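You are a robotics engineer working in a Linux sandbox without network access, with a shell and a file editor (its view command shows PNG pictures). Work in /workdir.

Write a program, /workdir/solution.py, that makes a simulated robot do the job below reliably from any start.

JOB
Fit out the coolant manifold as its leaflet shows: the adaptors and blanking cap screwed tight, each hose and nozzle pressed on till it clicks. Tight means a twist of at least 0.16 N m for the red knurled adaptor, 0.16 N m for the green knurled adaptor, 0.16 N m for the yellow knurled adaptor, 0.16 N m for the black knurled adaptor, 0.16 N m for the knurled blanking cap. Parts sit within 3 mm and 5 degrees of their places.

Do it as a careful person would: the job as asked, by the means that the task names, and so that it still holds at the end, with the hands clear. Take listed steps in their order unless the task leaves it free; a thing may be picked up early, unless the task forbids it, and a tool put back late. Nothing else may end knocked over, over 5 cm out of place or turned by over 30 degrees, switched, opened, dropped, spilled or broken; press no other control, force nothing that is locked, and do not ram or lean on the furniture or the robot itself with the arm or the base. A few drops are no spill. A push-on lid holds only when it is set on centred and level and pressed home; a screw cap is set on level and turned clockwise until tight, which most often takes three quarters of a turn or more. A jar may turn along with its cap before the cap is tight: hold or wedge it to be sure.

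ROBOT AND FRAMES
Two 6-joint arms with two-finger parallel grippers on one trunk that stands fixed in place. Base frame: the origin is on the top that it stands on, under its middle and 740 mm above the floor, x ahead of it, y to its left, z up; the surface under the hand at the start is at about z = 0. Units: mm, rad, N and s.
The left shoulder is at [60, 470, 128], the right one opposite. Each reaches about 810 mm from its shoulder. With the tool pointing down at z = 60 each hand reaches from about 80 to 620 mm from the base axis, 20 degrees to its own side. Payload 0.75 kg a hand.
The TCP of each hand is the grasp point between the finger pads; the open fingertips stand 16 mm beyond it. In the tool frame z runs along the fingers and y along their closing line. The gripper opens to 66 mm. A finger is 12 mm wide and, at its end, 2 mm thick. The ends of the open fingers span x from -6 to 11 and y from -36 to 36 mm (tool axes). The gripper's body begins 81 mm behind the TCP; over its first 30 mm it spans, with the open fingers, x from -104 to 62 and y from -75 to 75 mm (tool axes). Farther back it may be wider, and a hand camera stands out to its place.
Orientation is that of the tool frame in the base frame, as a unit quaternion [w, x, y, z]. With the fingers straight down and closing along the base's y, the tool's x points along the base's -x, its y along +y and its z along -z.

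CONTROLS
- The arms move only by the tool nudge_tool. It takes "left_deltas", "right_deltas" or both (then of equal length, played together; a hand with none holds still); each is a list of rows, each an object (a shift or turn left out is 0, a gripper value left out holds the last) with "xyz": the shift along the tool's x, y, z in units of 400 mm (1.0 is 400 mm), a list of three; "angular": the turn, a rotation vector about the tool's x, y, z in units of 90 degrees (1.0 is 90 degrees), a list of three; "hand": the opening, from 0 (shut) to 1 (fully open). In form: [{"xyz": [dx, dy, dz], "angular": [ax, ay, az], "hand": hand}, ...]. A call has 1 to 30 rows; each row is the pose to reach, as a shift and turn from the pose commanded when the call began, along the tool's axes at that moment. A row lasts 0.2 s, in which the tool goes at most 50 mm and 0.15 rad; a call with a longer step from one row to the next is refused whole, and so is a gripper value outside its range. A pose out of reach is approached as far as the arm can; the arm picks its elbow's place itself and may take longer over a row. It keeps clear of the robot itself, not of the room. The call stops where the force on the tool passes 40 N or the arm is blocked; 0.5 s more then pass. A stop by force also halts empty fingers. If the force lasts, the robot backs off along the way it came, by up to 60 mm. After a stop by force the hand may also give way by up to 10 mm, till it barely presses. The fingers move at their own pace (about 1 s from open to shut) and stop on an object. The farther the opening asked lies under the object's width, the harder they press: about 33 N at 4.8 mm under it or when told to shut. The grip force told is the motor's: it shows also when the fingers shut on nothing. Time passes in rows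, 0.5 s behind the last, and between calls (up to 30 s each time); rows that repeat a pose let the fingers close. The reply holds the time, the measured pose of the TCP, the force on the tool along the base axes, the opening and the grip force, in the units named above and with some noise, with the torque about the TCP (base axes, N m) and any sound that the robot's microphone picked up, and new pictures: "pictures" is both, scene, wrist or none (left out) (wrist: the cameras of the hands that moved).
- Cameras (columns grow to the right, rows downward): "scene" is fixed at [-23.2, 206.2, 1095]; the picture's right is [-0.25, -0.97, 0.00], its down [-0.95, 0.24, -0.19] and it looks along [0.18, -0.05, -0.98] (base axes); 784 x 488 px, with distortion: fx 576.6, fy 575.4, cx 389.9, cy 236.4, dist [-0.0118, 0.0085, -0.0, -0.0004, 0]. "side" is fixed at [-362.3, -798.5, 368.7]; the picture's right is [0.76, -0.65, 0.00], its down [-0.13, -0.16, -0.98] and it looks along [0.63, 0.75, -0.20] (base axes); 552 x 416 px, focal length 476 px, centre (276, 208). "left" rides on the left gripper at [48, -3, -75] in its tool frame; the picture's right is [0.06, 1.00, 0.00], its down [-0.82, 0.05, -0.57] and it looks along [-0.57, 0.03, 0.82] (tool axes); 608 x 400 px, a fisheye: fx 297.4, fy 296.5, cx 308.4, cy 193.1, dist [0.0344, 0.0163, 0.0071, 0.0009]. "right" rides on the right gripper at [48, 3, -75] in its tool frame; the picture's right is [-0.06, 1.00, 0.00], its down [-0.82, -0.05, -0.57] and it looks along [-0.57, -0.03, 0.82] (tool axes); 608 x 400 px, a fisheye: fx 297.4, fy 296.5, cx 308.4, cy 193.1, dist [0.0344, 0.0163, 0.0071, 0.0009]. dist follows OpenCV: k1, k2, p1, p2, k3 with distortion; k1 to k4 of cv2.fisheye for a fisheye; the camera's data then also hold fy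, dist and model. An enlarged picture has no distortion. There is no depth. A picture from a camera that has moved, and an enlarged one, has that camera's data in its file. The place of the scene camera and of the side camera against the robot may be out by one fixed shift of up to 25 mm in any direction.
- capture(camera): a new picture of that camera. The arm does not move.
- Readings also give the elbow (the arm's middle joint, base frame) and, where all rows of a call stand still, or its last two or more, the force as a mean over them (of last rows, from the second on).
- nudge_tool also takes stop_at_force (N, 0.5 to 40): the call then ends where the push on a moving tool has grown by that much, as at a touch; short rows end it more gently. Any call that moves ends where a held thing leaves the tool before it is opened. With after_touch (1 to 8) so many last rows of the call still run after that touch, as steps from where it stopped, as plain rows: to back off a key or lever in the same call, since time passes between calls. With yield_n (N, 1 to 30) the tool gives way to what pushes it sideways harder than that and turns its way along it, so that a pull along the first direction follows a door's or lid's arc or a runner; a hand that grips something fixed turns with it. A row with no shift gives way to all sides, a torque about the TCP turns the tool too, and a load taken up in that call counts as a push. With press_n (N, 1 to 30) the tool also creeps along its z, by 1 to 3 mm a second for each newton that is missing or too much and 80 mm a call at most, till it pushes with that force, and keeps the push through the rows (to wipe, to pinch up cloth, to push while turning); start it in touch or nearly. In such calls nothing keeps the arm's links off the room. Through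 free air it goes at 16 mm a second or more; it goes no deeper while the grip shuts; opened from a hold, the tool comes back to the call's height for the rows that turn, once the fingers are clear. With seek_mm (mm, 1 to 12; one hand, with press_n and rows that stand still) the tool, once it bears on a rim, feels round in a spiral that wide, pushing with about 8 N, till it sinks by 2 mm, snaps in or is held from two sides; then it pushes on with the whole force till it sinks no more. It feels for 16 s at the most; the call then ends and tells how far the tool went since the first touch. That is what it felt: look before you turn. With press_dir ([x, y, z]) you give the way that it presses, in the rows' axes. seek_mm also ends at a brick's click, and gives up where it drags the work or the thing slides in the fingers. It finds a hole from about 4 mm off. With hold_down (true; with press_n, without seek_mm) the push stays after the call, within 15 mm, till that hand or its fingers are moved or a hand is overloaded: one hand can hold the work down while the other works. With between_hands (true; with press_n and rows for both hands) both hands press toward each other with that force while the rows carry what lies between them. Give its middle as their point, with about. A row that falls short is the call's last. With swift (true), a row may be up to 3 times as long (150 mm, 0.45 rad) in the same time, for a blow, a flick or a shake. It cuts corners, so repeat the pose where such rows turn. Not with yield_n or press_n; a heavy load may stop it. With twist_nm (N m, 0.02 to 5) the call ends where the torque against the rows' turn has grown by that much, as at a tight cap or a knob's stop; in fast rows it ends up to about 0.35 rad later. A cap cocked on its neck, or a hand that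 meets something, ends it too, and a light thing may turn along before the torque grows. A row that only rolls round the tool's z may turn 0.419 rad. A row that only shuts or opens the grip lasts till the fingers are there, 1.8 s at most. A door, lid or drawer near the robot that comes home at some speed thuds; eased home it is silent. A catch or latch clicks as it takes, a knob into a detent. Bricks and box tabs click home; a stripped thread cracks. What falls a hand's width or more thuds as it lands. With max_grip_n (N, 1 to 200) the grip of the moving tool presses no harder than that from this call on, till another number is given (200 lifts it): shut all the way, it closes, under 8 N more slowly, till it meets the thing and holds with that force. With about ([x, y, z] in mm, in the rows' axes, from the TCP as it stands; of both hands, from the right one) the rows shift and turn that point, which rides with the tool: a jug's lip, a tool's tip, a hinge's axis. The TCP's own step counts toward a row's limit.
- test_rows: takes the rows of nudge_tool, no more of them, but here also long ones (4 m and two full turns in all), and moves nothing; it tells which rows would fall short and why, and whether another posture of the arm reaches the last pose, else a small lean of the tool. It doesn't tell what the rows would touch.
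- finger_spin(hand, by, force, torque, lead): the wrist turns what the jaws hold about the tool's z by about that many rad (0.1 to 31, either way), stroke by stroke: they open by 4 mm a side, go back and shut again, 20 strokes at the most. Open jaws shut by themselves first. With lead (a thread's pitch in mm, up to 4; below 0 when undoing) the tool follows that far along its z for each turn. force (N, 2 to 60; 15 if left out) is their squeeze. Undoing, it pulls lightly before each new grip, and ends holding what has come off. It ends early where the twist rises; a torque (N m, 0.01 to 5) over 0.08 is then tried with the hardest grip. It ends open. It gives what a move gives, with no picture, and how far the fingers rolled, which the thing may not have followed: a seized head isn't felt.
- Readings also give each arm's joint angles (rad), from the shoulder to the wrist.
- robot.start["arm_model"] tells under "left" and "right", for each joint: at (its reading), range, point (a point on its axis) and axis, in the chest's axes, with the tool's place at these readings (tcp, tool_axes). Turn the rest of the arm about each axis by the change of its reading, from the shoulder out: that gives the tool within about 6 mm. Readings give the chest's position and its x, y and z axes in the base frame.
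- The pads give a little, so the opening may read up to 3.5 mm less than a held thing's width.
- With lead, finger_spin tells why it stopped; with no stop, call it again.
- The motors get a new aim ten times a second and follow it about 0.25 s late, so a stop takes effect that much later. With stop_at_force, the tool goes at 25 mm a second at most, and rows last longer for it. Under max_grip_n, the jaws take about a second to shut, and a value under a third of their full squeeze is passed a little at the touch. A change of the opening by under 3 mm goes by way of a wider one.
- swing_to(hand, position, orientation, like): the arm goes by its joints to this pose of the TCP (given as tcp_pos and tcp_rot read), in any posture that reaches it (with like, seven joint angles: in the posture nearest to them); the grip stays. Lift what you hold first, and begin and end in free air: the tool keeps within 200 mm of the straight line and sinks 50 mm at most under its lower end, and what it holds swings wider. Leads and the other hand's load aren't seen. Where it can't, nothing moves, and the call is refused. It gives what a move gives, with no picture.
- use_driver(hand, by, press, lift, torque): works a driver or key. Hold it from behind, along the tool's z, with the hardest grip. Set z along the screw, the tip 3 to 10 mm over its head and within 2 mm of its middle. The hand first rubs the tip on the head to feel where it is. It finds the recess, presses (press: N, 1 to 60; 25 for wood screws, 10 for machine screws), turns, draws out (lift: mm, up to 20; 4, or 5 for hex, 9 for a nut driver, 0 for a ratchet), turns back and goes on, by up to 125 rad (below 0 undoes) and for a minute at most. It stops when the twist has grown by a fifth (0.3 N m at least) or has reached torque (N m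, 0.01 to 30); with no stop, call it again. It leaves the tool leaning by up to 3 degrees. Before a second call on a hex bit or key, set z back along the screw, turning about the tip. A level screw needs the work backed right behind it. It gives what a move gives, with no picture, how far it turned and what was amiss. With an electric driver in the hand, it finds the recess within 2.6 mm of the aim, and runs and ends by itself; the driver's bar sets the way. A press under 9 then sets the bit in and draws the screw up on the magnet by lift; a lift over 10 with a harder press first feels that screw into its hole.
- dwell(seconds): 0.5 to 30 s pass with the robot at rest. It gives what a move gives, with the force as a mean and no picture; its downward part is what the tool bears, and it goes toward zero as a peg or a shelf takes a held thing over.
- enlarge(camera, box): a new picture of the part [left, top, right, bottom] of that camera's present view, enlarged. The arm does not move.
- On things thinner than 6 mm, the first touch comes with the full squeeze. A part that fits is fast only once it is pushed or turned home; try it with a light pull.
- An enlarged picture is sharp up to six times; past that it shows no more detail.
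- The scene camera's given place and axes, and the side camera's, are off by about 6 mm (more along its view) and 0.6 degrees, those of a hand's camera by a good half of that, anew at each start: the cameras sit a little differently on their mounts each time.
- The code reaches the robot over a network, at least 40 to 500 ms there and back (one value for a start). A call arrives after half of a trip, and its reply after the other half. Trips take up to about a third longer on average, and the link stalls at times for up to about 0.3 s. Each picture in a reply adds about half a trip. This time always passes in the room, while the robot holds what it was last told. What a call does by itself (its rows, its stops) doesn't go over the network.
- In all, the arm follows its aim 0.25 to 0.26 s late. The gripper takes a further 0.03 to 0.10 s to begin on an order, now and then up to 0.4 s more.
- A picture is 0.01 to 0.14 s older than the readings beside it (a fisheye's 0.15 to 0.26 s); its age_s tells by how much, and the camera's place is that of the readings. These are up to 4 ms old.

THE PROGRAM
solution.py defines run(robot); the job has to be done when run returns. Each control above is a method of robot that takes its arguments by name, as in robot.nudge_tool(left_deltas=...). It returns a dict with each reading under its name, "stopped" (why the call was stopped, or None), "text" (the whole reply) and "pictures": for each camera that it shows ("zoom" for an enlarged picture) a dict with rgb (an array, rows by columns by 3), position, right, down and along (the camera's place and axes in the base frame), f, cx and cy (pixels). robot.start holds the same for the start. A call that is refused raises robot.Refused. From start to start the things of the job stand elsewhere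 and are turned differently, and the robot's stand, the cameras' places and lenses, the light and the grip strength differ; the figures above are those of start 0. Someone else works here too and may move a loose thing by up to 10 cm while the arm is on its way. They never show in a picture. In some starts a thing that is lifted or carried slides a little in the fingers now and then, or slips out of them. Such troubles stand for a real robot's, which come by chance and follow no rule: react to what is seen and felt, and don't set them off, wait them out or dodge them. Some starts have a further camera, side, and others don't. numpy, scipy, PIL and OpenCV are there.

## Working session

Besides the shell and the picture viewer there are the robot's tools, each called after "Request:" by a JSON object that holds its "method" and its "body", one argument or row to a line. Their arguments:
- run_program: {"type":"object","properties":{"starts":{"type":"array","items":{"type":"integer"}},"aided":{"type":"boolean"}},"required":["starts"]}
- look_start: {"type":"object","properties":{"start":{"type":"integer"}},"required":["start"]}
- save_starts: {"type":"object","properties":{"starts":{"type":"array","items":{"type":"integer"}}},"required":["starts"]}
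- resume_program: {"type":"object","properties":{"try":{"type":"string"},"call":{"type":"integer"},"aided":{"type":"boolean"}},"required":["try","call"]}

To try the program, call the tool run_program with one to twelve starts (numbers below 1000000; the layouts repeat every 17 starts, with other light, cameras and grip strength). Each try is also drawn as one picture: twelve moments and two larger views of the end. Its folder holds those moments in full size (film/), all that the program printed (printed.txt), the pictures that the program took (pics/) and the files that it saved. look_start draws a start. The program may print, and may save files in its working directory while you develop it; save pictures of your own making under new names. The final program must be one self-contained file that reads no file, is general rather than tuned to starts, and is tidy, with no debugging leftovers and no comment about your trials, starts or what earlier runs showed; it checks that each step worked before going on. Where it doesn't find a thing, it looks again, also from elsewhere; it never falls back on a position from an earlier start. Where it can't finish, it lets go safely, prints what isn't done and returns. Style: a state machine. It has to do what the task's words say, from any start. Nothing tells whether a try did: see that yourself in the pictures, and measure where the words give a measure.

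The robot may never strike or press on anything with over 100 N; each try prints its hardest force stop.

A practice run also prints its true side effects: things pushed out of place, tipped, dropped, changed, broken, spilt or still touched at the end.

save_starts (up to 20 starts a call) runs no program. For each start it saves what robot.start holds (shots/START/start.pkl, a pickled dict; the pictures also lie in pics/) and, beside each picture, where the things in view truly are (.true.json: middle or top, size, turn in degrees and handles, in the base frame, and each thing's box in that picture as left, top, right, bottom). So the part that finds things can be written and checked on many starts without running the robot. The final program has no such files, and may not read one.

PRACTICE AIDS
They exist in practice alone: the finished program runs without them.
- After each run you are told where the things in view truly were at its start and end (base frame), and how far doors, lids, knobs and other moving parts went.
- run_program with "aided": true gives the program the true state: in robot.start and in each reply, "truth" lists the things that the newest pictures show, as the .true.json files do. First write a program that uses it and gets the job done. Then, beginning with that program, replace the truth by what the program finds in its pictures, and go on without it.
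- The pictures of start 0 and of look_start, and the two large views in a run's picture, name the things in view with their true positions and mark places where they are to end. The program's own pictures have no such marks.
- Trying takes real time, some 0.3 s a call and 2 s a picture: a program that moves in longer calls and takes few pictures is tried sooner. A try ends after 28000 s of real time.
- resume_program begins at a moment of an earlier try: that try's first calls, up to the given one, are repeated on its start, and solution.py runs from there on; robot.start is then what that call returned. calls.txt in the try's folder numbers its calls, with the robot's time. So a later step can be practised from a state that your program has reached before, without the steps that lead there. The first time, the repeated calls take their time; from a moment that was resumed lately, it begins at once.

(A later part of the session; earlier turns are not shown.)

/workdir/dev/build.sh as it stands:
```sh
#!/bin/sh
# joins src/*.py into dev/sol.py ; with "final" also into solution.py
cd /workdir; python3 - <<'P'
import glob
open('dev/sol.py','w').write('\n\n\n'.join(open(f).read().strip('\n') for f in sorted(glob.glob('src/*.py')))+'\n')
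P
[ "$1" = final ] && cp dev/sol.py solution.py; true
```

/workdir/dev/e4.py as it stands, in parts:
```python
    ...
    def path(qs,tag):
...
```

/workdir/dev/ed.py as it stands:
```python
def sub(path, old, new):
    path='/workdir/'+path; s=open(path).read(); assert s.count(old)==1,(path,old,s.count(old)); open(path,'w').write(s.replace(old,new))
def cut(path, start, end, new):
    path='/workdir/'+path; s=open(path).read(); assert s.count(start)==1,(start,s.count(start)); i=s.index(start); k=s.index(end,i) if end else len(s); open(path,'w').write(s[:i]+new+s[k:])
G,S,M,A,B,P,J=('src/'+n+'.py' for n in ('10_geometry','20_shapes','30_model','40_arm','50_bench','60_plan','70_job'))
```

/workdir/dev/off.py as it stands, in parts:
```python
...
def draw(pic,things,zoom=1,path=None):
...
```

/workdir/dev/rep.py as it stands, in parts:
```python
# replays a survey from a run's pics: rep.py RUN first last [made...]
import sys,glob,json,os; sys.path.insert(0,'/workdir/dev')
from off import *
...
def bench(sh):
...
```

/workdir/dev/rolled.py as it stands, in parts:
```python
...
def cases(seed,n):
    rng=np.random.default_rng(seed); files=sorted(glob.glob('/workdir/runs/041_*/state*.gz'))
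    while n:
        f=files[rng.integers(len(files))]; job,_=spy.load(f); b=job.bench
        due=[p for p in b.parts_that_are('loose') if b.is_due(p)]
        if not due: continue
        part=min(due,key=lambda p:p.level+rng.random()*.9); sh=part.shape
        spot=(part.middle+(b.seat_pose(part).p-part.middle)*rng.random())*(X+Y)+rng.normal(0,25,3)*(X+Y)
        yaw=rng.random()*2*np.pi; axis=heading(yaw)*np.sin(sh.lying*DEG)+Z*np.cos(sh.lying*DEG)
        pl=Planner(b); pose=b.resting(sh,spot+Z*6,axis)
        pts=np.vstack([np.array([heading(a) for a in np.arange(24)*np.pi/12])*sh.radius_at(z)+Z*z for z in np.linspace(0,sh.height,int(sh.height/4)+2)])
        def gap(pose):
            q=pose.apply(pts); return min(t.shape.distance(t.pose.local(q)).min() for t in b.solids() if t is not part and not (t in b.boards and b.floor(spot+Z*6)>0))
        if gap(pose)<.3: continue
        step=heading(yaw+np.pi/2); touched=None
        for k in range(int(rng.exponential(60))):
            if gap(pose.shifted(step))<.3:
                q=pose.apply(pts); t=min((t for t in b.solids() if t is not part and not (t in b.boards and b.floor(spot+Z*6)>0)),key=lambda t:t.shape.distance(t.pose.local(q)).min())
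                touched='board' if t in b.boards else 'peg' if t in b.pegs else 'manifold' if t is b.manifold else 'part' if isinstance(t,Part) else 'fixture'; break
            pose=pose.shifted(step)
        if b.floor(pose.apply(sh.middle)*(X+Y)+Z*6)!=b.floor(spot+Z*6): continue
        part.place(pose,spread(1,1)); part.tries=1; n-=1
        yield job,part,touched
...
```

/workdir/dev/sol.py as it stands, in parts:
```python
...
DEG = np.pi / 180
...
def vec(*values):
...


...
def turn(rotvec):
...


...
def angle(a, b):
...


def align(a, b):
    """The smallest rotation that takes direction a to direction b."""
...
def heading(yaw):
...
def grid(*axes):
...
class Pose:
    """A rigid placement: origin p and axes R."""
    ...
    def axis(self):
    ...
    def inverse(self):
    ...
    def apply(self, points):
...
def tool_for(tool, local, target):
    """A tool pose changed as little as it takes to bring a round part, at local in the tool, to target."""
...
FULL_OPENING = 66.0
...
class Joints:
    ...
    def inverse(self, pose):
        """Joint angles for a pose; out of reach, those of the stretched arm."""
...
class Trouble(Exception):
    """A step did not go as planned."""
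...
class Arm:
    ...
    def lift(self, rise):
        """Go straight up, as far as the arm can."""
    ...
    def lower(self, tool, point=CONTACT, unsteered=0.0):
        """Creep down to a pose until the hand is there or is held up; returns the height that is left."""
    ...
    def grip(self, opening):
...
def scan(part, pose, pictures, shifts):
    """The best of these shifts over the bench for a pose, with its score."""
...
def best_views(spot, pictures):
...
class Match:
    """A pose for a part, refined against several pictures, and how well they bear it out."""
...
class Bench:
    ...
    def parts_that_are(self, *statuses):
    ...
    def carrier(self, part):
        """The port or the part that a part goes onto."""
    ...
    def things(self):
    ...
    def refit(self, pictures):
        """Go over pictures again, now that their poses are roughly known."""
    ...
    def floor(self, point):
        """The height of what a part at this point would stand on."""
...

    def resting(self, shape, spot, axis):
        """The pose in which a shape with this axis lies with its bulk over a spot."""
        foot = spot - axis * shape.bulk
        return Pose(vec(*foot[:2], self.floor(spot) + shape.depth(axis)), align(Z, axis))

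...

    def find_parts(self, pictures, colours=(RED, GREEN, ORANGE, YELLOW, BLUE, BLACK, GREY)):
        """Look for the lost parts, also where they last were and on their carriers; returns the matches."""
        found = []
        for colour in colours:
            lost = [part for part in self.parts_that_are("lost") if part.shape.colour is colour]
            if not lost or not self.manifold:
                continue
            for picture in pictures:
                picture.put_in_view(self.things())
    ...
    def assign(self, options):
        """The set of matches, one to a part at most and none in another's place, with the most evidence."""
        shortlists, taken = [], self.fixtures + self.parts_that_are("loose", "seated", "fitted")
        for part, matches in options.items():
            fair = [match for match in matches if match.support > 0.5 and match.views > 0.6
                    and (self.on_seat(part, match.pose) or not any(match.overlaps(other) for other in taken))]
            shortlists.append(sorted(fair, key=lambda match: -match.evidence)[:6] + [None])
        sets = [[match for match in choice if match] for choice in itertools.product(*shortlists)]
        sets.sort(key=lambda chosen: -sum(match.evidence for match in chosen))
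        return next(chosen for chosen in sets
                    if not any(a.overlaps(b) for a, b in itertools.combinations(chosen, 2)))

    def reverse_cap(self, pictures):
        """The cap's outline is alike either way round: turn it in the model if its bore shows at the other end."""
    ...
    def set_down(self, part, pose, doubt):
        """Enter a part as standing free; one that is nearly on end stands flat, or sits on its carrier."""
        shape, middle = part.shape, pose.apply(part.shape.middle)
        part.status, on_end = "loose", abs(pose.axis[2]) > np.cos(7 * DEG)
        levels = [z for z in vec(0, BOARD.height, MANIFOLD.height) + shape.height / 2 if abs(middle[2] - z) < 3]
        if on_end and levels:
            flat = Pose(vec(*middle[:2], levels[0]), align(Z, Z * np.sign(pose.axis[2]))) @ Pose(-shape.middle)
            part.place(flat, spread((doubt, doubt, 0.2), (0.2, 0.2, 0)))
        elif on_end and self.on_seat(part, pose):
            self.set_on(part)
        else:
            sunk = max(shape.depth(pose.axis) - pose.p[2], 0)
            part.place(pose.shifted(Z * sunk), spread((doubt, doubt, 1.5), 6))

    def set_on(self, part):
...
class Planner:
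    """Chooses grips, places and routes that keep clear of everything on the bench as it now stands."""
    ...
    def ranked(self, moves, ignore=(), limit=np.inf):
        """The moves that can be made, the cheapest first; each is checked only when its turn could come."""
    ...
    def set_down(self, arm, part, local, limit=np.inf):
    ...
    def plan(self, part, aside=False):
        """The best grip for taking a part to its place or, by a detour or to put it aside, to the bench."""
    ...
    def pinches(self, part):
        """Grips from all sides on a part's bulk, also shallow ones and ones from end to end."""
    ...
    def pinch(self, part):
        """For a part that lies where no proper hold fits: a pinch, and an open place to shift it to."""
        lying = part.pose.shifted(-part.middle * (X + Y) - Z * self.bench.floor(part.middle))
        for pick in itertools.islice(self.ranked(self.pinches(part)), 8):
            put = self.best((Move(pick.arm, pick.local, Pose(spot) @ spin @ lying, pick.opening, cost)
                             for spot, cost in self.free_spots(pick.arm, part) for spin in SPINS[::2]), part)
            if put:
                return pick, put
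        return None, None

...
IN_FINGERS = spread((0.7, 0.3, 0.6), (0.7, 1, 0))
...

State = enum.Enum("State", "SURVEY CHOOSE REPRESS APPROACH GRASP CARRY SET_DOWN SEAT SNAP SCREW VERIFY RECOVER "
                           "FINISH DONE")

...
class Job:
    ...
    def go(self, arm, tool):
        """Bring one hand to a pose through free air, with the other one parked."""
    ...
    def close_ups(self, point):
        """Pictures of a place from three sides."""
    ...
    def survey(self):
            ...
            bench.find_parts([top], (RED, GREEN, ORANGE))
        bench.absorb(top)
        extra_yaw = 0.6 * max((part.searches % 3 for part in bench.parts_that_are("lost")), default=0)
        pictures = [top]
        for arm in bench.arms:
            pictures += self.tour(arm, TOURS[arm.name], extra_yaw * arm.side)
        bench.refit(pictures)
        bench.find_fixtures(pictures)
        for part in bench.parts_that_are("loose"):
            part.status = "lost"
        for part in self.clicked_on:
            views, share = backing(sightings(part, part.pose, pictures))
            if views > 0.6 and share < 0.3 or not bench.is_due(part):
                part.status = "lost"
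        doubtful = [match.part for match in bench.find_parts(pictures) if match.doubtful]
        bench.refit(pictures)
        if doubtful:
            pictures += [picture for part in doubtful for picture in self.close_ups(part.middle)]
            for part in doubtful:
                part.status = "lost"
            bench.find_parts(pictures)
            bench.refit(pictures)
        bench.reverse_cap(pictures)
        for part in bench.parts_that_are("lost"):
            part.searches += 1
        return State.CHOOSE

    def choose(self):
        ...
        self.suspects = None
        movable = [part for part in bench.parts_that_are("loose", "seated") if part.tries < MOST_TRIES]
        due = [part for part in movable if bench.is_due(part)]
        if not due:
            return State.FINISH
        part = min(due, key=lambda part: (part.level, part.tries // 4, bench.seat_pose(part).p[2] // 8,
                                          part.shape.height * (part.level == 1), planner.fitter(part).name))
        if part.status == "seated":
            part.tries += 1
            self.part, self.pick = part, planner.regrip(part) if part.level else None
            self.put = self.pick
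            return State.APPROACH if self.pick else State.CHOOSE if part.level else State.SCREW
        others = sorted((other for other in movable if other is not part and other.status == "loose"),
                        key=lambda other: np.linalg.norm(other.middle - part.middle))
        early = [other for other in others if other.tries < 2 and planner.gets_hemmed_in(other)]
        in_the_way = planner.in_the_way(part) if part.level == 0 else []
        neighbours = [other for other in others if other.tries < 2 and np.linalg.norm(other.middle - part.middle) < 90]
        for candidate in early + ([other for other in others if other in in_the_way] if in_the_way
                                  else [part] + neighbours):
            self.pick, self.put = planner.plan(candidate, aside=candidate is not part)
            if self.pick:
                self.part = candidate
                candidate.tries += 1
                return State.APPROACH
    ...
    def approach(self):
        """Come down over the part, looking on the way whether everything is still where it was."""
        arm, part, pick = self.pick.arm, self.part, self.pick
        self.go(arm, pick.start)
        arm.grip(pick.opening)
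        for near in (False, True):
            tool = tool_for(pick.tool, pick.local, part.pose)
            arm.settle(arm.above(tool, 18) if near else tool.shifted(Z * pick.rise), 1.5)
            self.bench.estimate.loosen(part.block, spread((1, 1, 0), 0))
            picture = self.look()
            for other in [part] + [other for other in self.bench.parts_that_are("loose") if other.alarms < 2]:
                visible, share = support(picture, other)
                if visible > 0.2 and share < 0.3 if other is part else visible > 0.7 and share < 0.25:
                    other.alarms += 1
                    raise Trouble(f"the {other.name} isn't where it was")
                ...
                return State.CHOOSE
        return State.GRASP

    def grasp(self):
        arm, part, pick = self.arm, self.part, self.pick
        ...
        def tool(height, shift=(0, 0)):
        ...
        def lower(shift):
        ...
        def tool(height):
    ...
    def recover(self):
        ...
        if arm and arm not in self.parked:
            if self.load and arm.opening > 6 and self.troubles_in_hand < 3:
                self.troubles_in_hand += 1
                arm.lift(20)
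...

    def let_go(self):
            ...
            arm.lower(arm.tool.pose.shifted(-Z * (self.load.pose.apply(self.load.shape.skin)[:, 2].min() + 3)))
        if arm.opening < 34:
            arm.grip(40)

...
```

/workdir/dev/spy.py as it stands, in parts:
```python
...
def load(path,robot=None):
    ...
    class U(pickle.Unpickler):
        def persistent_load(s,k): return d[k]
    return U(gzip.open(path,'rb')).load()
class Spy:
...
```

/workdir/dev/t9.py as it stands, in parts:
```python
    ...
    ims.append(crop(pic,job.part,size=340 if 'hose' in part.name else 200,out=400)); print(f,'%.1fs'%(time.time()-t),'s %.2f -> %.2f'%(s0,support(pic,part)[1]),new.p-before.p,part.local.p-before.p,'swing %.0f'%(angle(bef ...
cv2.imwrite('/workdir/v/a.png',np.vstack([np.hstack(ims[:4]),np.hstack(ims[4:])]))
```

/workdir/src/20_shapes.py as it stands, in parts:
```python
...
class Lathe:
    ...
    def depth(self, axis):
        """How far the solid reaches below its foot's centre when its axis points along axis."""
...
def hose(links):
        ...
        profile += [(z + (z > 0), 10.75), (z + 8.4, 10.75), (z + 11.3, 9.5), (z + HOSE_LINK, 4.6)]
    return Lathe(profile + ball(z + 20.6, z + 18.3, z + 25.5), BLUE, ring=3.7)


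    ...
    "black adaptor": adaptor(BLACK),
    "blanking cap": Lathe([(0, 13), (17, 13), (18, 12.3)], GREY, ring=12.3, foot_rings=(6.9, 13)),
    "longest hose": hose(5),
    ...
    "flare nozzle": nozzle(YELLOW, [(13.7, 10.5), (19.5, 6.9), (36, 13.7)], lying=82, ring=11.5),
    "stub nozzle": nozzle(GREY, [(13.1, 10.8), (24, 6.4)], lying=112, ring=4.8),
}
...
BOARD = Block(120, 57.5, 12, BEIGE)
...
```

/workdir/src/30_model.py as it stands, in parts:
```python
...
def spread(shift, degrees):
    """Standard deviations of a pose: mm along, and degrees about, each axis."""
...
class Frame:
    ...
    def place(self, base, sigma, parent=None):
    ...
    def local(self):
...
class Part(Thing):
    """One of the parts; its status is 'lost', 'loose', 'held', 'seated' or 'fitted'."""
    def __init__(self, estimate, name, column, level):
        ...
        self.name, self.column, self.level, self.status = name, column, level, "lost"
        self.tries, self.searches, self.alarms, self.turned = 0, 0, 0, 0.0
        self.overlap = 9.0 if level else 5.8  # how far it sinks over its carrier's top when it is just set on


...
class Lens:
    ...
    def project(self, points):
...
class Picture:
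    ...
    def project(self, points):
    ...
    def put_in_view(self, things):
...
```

```bash
cd /workdir; cat > dev/t8.py <<'P'
import sys; sys.path.insert(0,'/workdir/dev')
from rep import *
import spy
b,pics=spy.load('/tmp/b81cap.gz'); cap=b.parts['blanking cap']; mid=cap.middle; cap.status='lost'
for p in pics: p.put_in_view(b.things())
views=best_views(mid,pics); steps=np.arange(-14,15,2.0); res=[]
for yaw in range(0,360,30):
    sc,pose=scan(cap,b.resting(cap.shape,mid,heading(yaw*DEG)),views[:4],grid(steps,steps,[0])); out=[]
    for sg in (spread((6,6,4),12),spread((6,6,.7),(1.5,1.5,12))):
        m=Match(cap,pose,views,sg); out.append('%s t%.0f y%.0f s%.2f e%.2f'%(m.pose.apply(cap.shape.middle),angle(m.pose.axis,Z)/DEG,np.arctan2(m.pose.axis[1],m.pose.axis[0])/DEG,m.support,m.evidence))
    res.append(m); print(yaw,'%.2f'%sc,*out,sep='  |  ')
m=max(res,key=lambda m:m.evidence); b.set_down(cap,m.pose,2); ims=[]
for p in views[:6]:
    u=p.project(cap.middle).astype(int); im=draw(p,b.things(),4); im=np.pad(im,((200,200),(200,200),(0,0))); ims.append(im[u[1]*4:u[1]*4+400,u[0]*4:u[0]*4+400])
cv2.imwrite('/workdir/v/a.png',np.vstack([np.hstack(ims[:3]),np.hstack(ims[3:])]))
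pl=Planner(b); print(pl.plan(cap)); k,u=pl.pinch(cap); print(k.arm.name,k.cost,k.slant/DEG,k.opening,angle(k.local.axis,Y)/DEG,u.target.p)
P
python3 dev/t8.py
```

```text
0  |  0.65  |  [ 346.6 -161.1   11.7] t88 y-7 s0.41 e-0.15  |  [ 346.7 -161.2   12.4] t88 y-5 s0.41 e-0.16
30  |  0.54  |  [ 348.3 -159.    10.2] t91 y32 s0.38 e-0.30  |  [ 348.  -159.1   11.5] t91 y30 s0.34 e-0.44
60  |  0.62  |  [ 346.  -159.6   12.2] t89 y59 s0.38 e-0.31  |  [ 345.9 -159.5   12.8] t89 y59 s0.39 e-0.24
90  |  0.58  |  [ 344.8 -161.1   10.2] t92 y93 s0.35 e-0.40  |  [ 344.8 -161.1   11.3] t91 y91 s0.32 e-0.51
120  |  0.62  |  [ 343.7 -157.    11.6] t84 y132 s0.52 e0.26  |  [ 343.8 -157.2   12. ] t87 y131 s0.52 e0.28
150  |  0.60  |  [ 344.8 -157.5   12.2] t92 y140 s0.56 e0.44  |  [ 344.6 -157.4   12.4] t91 y140 s0.57 e0.47
180  |  0.67  |  [ 346.6 -161.1   11.6] t91 y175 s0.40 e-0.18  |  [ 346.4 -161.2   12.3] t90 y175 s0.40 e-0.21
210  |  0.56  |  [ 350.4 -160.7   12.5] t95 y-149 s0.38 e-0.30  |  [ 350.3 -160.8   12.7] t93 y-149 s0.37 e-0.35
240  |  0.59  |  [ 345.3 -159.3   12.6] t90 y-123 s0.38 e-0.31  |  [ 345.3 -159.3   12.8] t90 y-122 s0.38 e-0.28
270  |  0.57  |  [ 344.9 -161.2   10.4] t89 y-87 s0.34 e-0.45  |  [ 344.8 -161.    11.7] t89 y-88 s0.31 e-0.53
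300  |  0.57  |  [ 344.  -157.4   11.6] t95 y-48 s0.49 e0.15  |  [ 344.2 -157.6   12.1] t92 y-49 s0.49 e0.16
330  |  0.61  |  [ 346.2 -158.5   11.9] t89 y-35 s0.45 e-0.02  |  [ 346.1 -158.4   12.3] t89 y-35 s0.44 e-0.03
(None, None)
right 1.4081472762426444 0.0 40 154.59787668316346 [148.1 -54.2  13.3]
```

View /workdir/v/a.png

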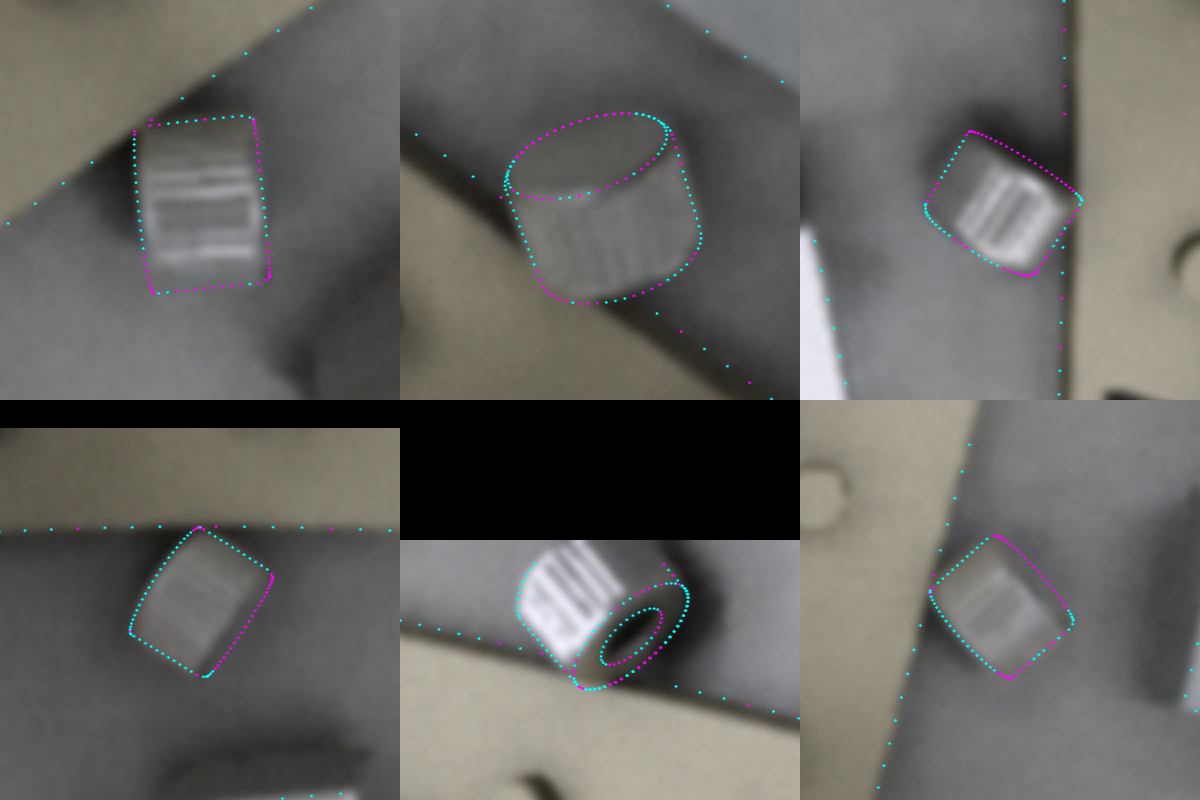

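```bash
cd /workdir; python3 - <<'P'
import sys; sys.path.insert(0,'dev')
from ed import *
sub(S,"lying=112","lying=113")
sub(S,"BLUE, ring=3.7)","BLUE, ring=3.7, lying=91)")
cut(B,"    def resting(self","    def find_parts(self",'''    def resting(self, shape, spot, yaw, slant):
        """The pose of a shape that has toppled towards yaw, by so many degrees, with its bulk over a spot."""
        axis = heading(yaw) * np.sin(slant * DEG) + Z * np.cos(slant * DEG)
        foot = spot - axis * shape.bulk
        return Pose(vec(*foot[:2], self.floor(spot) + shape.depth(axis)), align(Z, axis))

    def match(self, part, spot, pictures, toppled):
        """The best pose of a part near a spot: upright, or else leaning, lying or upside down."""
        shape, steps = part.shape, np.arange(-14, 15, 2.0)
        if not toppled:
            poses = [Pose(vec(*spot[:2], z)) for z in {self.floor(spot + 14 * heading(a)) for a in range(6)}]
            poses = [scan(part, pose, pictures, grid(steps, steps, [0]))[1] for pose in poses]
            return max((Match(part, pose, pictures, spread((6, 6, 1), 1)) for pose in poses),
                       key=lambda match: match.evidence)
        tried = []
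        for slant, count in [(25, 8), (shape.lying, 24 if part.level else 16)] + [(179, 1)] * (shape.height < 40):
            for yaw in np.arange(count) * 2 * np.pi / count:
                shifts = grid(steps * max(1.0, shape.height / 45), steps, [0]) @ turn(Z * yaw).T
                tried.append(scan(part, self.resting(shape, spot, yaw, slant), pictures[:4], shifts))
        tried.sort(key=lambda entry: -entry[0])
        return max((Match(part, pose, pictures, spread((6, 6, 4), 12)) for _, pose in tried[:6 + 18 * part.doubted]),
                   key=lambda match: match.evidence)

''')
sub(B,"match.support > 0.5 and match.views > 0.6","match.support > 0.43 + 0.05 * part.doubted and match.views > 0.6")
sub(M,"        self.tries, self.searches, self.alarms, self.turned = 0, 0, 0, 0.0\n","        self.tries, self.searches, self.alarms, self.turned, self.doubted = 0, 0, 0, 0.0, False\n")
sub(B,'''        levels = [z for z in vec(0, BOARD''','''        lying = self.resting(shape, pose.apply(Z * shape.bulk), np.arctan2(pose.axis[1], pose.axis[0]), shape.lying)
        levels = [z for z in vec(0, BOARD''')
sub(B,'''            self.set_on(part)
        else:''','''            self.set_on(part)
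        elif angle(pose.axis, lying.axis) < 8 * DEG and np.linalg.norm(pose.p - lying.p) < 4:
            part.place(lying, spread((doubt, doubt, 0.4), (1.5, 1.5, 6)))
        else:''')
sub(B,"one that is nearly on end stands flat, or sits on its carrier.","in the pose that it rests in, or on its carrier, if it is nearly so.")
cut(J,"        doubtful = [match.part for","        bench.reverse_cap(pictures)",'''        doubtful = [match.part for match in bench.find_parts(pictures) if match.doubtful]
        bench.refit(pictures)
        if doubtful:
            pictures += [picture for part in doubtful for picture in self.close_ups(part.middle)]
            for part in doubtful:
                part.status, part.doubted = "lost", True
            bench.find_parts(pictures)
            bench.refit(pictures)
''')
sub(J,'''        for part in bench.parts_that_are("loose"):
            part.status = "lost"
''','''        for part in bench.parts_that_are("loose", "lost"):
            part.status, part.doubted = "lost", False
''')
sub(J,'''State = enum.Enum("State", "SURVEY CHOOSE REPRESS APPROACH GRASP CARRY SET_DOWN SEAT SNAP SCREW VERIFY RECOVER "
                           "FINISH DONE")''','''State = enum.Enum("State", "SURVEY CHOOSE REPRESS APPROACH PINCH GRASP CARRY SET_DOWN SEAT SNAP SCREW VERIFY "
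                           "RECOVER FINISH DONE")''')
sub(J,'''        part.tries += 1
        return State.CHOOSE

    def repress''','''        part.tries += 1
        self.pick, self.put = (None, None) if in_the_way else planner.pinch(part)
        if not self.pick:
            return State.CHOOSE
        self.part = part
        return State.APPROACH

    def repress''')
sub(J,'''        return State.GRASP

''','''        return State.GRASP if pick.hold else State.PINCH

    def pinch(self):
        """Take a hemmed-in part any way round to an open place, to be let go there and looked for anew."""
        arm, part, pick = self.arm, self.part, self.pick
        arm.lower(tool_for(pick.tool, pick.local, part.pose))
        arm.grip(0)
        part.place(arm.tool.pose.inverse() @ part.pose, IN_FINGERS, arm.tool)
        part.status = "held"
        arm.lift(pick.rise)
        if arm.opening < 6:
            raise Trouble("the fingers slid off it")
        self.go(arm, self.put.start)
        return State.RECOVER

''')
sub(J,"            if self.load and arm.opening > 6 and self.troubles_in_hand < 3:","            if self.load and arm.opening > 6 and self.pick.hold and self.troubles_in_hand < 3:")
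sub(J,'''        if arm.opening < 34:
            arm.grip(40)''','''        if self.load or arm.opening < 34:
            arm.grip(np.clip(arm.opening + 12, 40, FULL_OPENING))''')
sub(P,"        for pick in itertools.islice(self.ranked(self.pinches(part)), 8):\n","        for pick in itertools.islice(self.ranked(self.pinches(part)), 8):\n")
sub('dev/rolled.py',"pose=b.resting(sh,spot+Z*6,axis)","pose=b.resting(sh,spot+Z*6,yaw,sh.lying)")
sub('dev/spy.py',"    return U(gzip.open(path,'rb')).load()","    Part.doubted=False\n    return U(gzip.open(path,'rb')).load()")
P
dev/build.sh; awk 'length>120{print FILENAME": "FNR}' src/*.py; sed -n 1,20p runs/041_start81/calls.txt; grep -n "capture" runs/041_start81/calls.txt | sed -n 40,62p | tr '\n' ';'
```

```text
src/40_arm.py: 223
1 3.4 s nudge_tool
2 8.0 s nudge_tool
3 8.1 s capture
4 8.3 s enlarge
5 8.5 s enlarge
6 8.6 s enlarge
7 8.8 s enlarge
8 8.9 s enlarge
9 9.1 s enlarge
10 14.0 s nudge_tool
11 16.1 s nudge_tool
12 16.1 s capture
13 18.8 s nudge_tool
14 18.9 s capture
15 22.2 s nudge_tool
16 22.3 s capture
17 27.2 s nudge_tool
18 27.2 s capture
19 33.1 s nudge_tool
20 35.9 s nudge_tool
266:266 492.8 s capture;275:275 499.3 s capture;277:277 501.8 s capture;279:279 505.2 s capture;281:281 510.2 s capture;284:284 518.9 s capture;286:286 523.1 s capture;290:290 532.2 s capture;292:292 534.5 s capture;294:294 538.7 s capture;296:296 543.8 s capture;299:299 552.5 s capture;301:301 556.7 s capture;303:303 561.9 s capture;306:306 596.9 s capture;308:308 601.9 s capture;312:312 612.4 s capture;314:314 617.4 s capture;316:316 622.4 s capture;320:320 632.6 s capture;322:322 637.7 s capture;324:324 642.7 s capture;329:329 680.8 s capture;
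```

```bash
cd /workdir; ls; ls dev src runs | head -150; wc -l src/*.py; cat dev/build.sh; awk 'length>120{print FILENAME": "FNR}' src/*.py
```

```text
benches
dev
pics
runs
shots
solution.py
src
start0
v
dev:
__pycache__
an1.py
an2.py
an3.py
an4.py
an5.py
an6.py
an7.py
an8.py
base.py
build.sh
cache.py
collect.py
e1.py
e2.py
e3.py
e4.py
ed.py
final_034.py
final_039.py
held.py
held.sh
inhand.py
jt.py
kin.py
leans.py
mech.py
mkb.py
mont.py
moved.py
off.py
offall.sh
pops.py
prof.py
raw.py
relook.py
rep.py
rolled.py
shares.py
sim.py
simodd.py
sol.py
spy.py
strokes.py
t1.py
t2.py
t3.py
t4.py
t5.py
t6.py
t7.py
t8.py
t9.py
tight.py
tops.py
vis0.py
why.py
wrapper.py
yaws.py

runs:
002_start1
003_start14
003_start5
003_start7
004_start3
004_start5
005_start5
006_start0
006_start3
006_start5
006_start7
007_start5
008_start17
008_start18
008_start19
008_start20
008_start21
008_start22
008_start23
008_start24
008_start25
008_start26
008_start27
008_start28
009_start29
009_start30
009_start31
009_start32
009_start33
010_start5
011_start5
012_start5
013_start5
014_start5
015_start5
016_start5
017_start5
018_start5
019_start5
020_start3
021_start3
021_start4
021_start6
021_start9
022_start3
022_start6
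023_start0
023_start2
023_start3
023_start4
024_start4
025_start4
026_start2
027_start2
028_start4
029_start4
030_start0
030_start11
030_start2
030_start3
030_start4
030_start7
031_start35
031_start39
031_start42
031_start43
031_start44
031_start45
032_start44
033_start46
033_start47
033_start48
033_start49
033_start50
033_start53
033_start54
033_start57
034_start58
034_start59
034_start60
034_start61
034_start62
034_start63
034_start64
034_start65
034_start66
034_start67
035_start60
   122 src/10_geometry.py
   251 src/20_shapes.py
   346 src/30_model.py
   307 src/40_arm.py
   363 src/50_bench.py
   267 src/60_plan.py
   491 src/70_job.py
  2147 total
#!/bin/sh
# joins src/*.py into dev/sol.py ; with "final" also into solution.py
cd /workdir; python3 - <<'P'
import glob
open('dev/sol.py','w').write('\n\n\n'.join(open(f).read().strip('\n') for f in sorted(glob.glob('src/*.py')))+'\n')
P
[ "$1" = final ] && cp dev/sol.py solution.py; true
src/40_arm.py: 223
```

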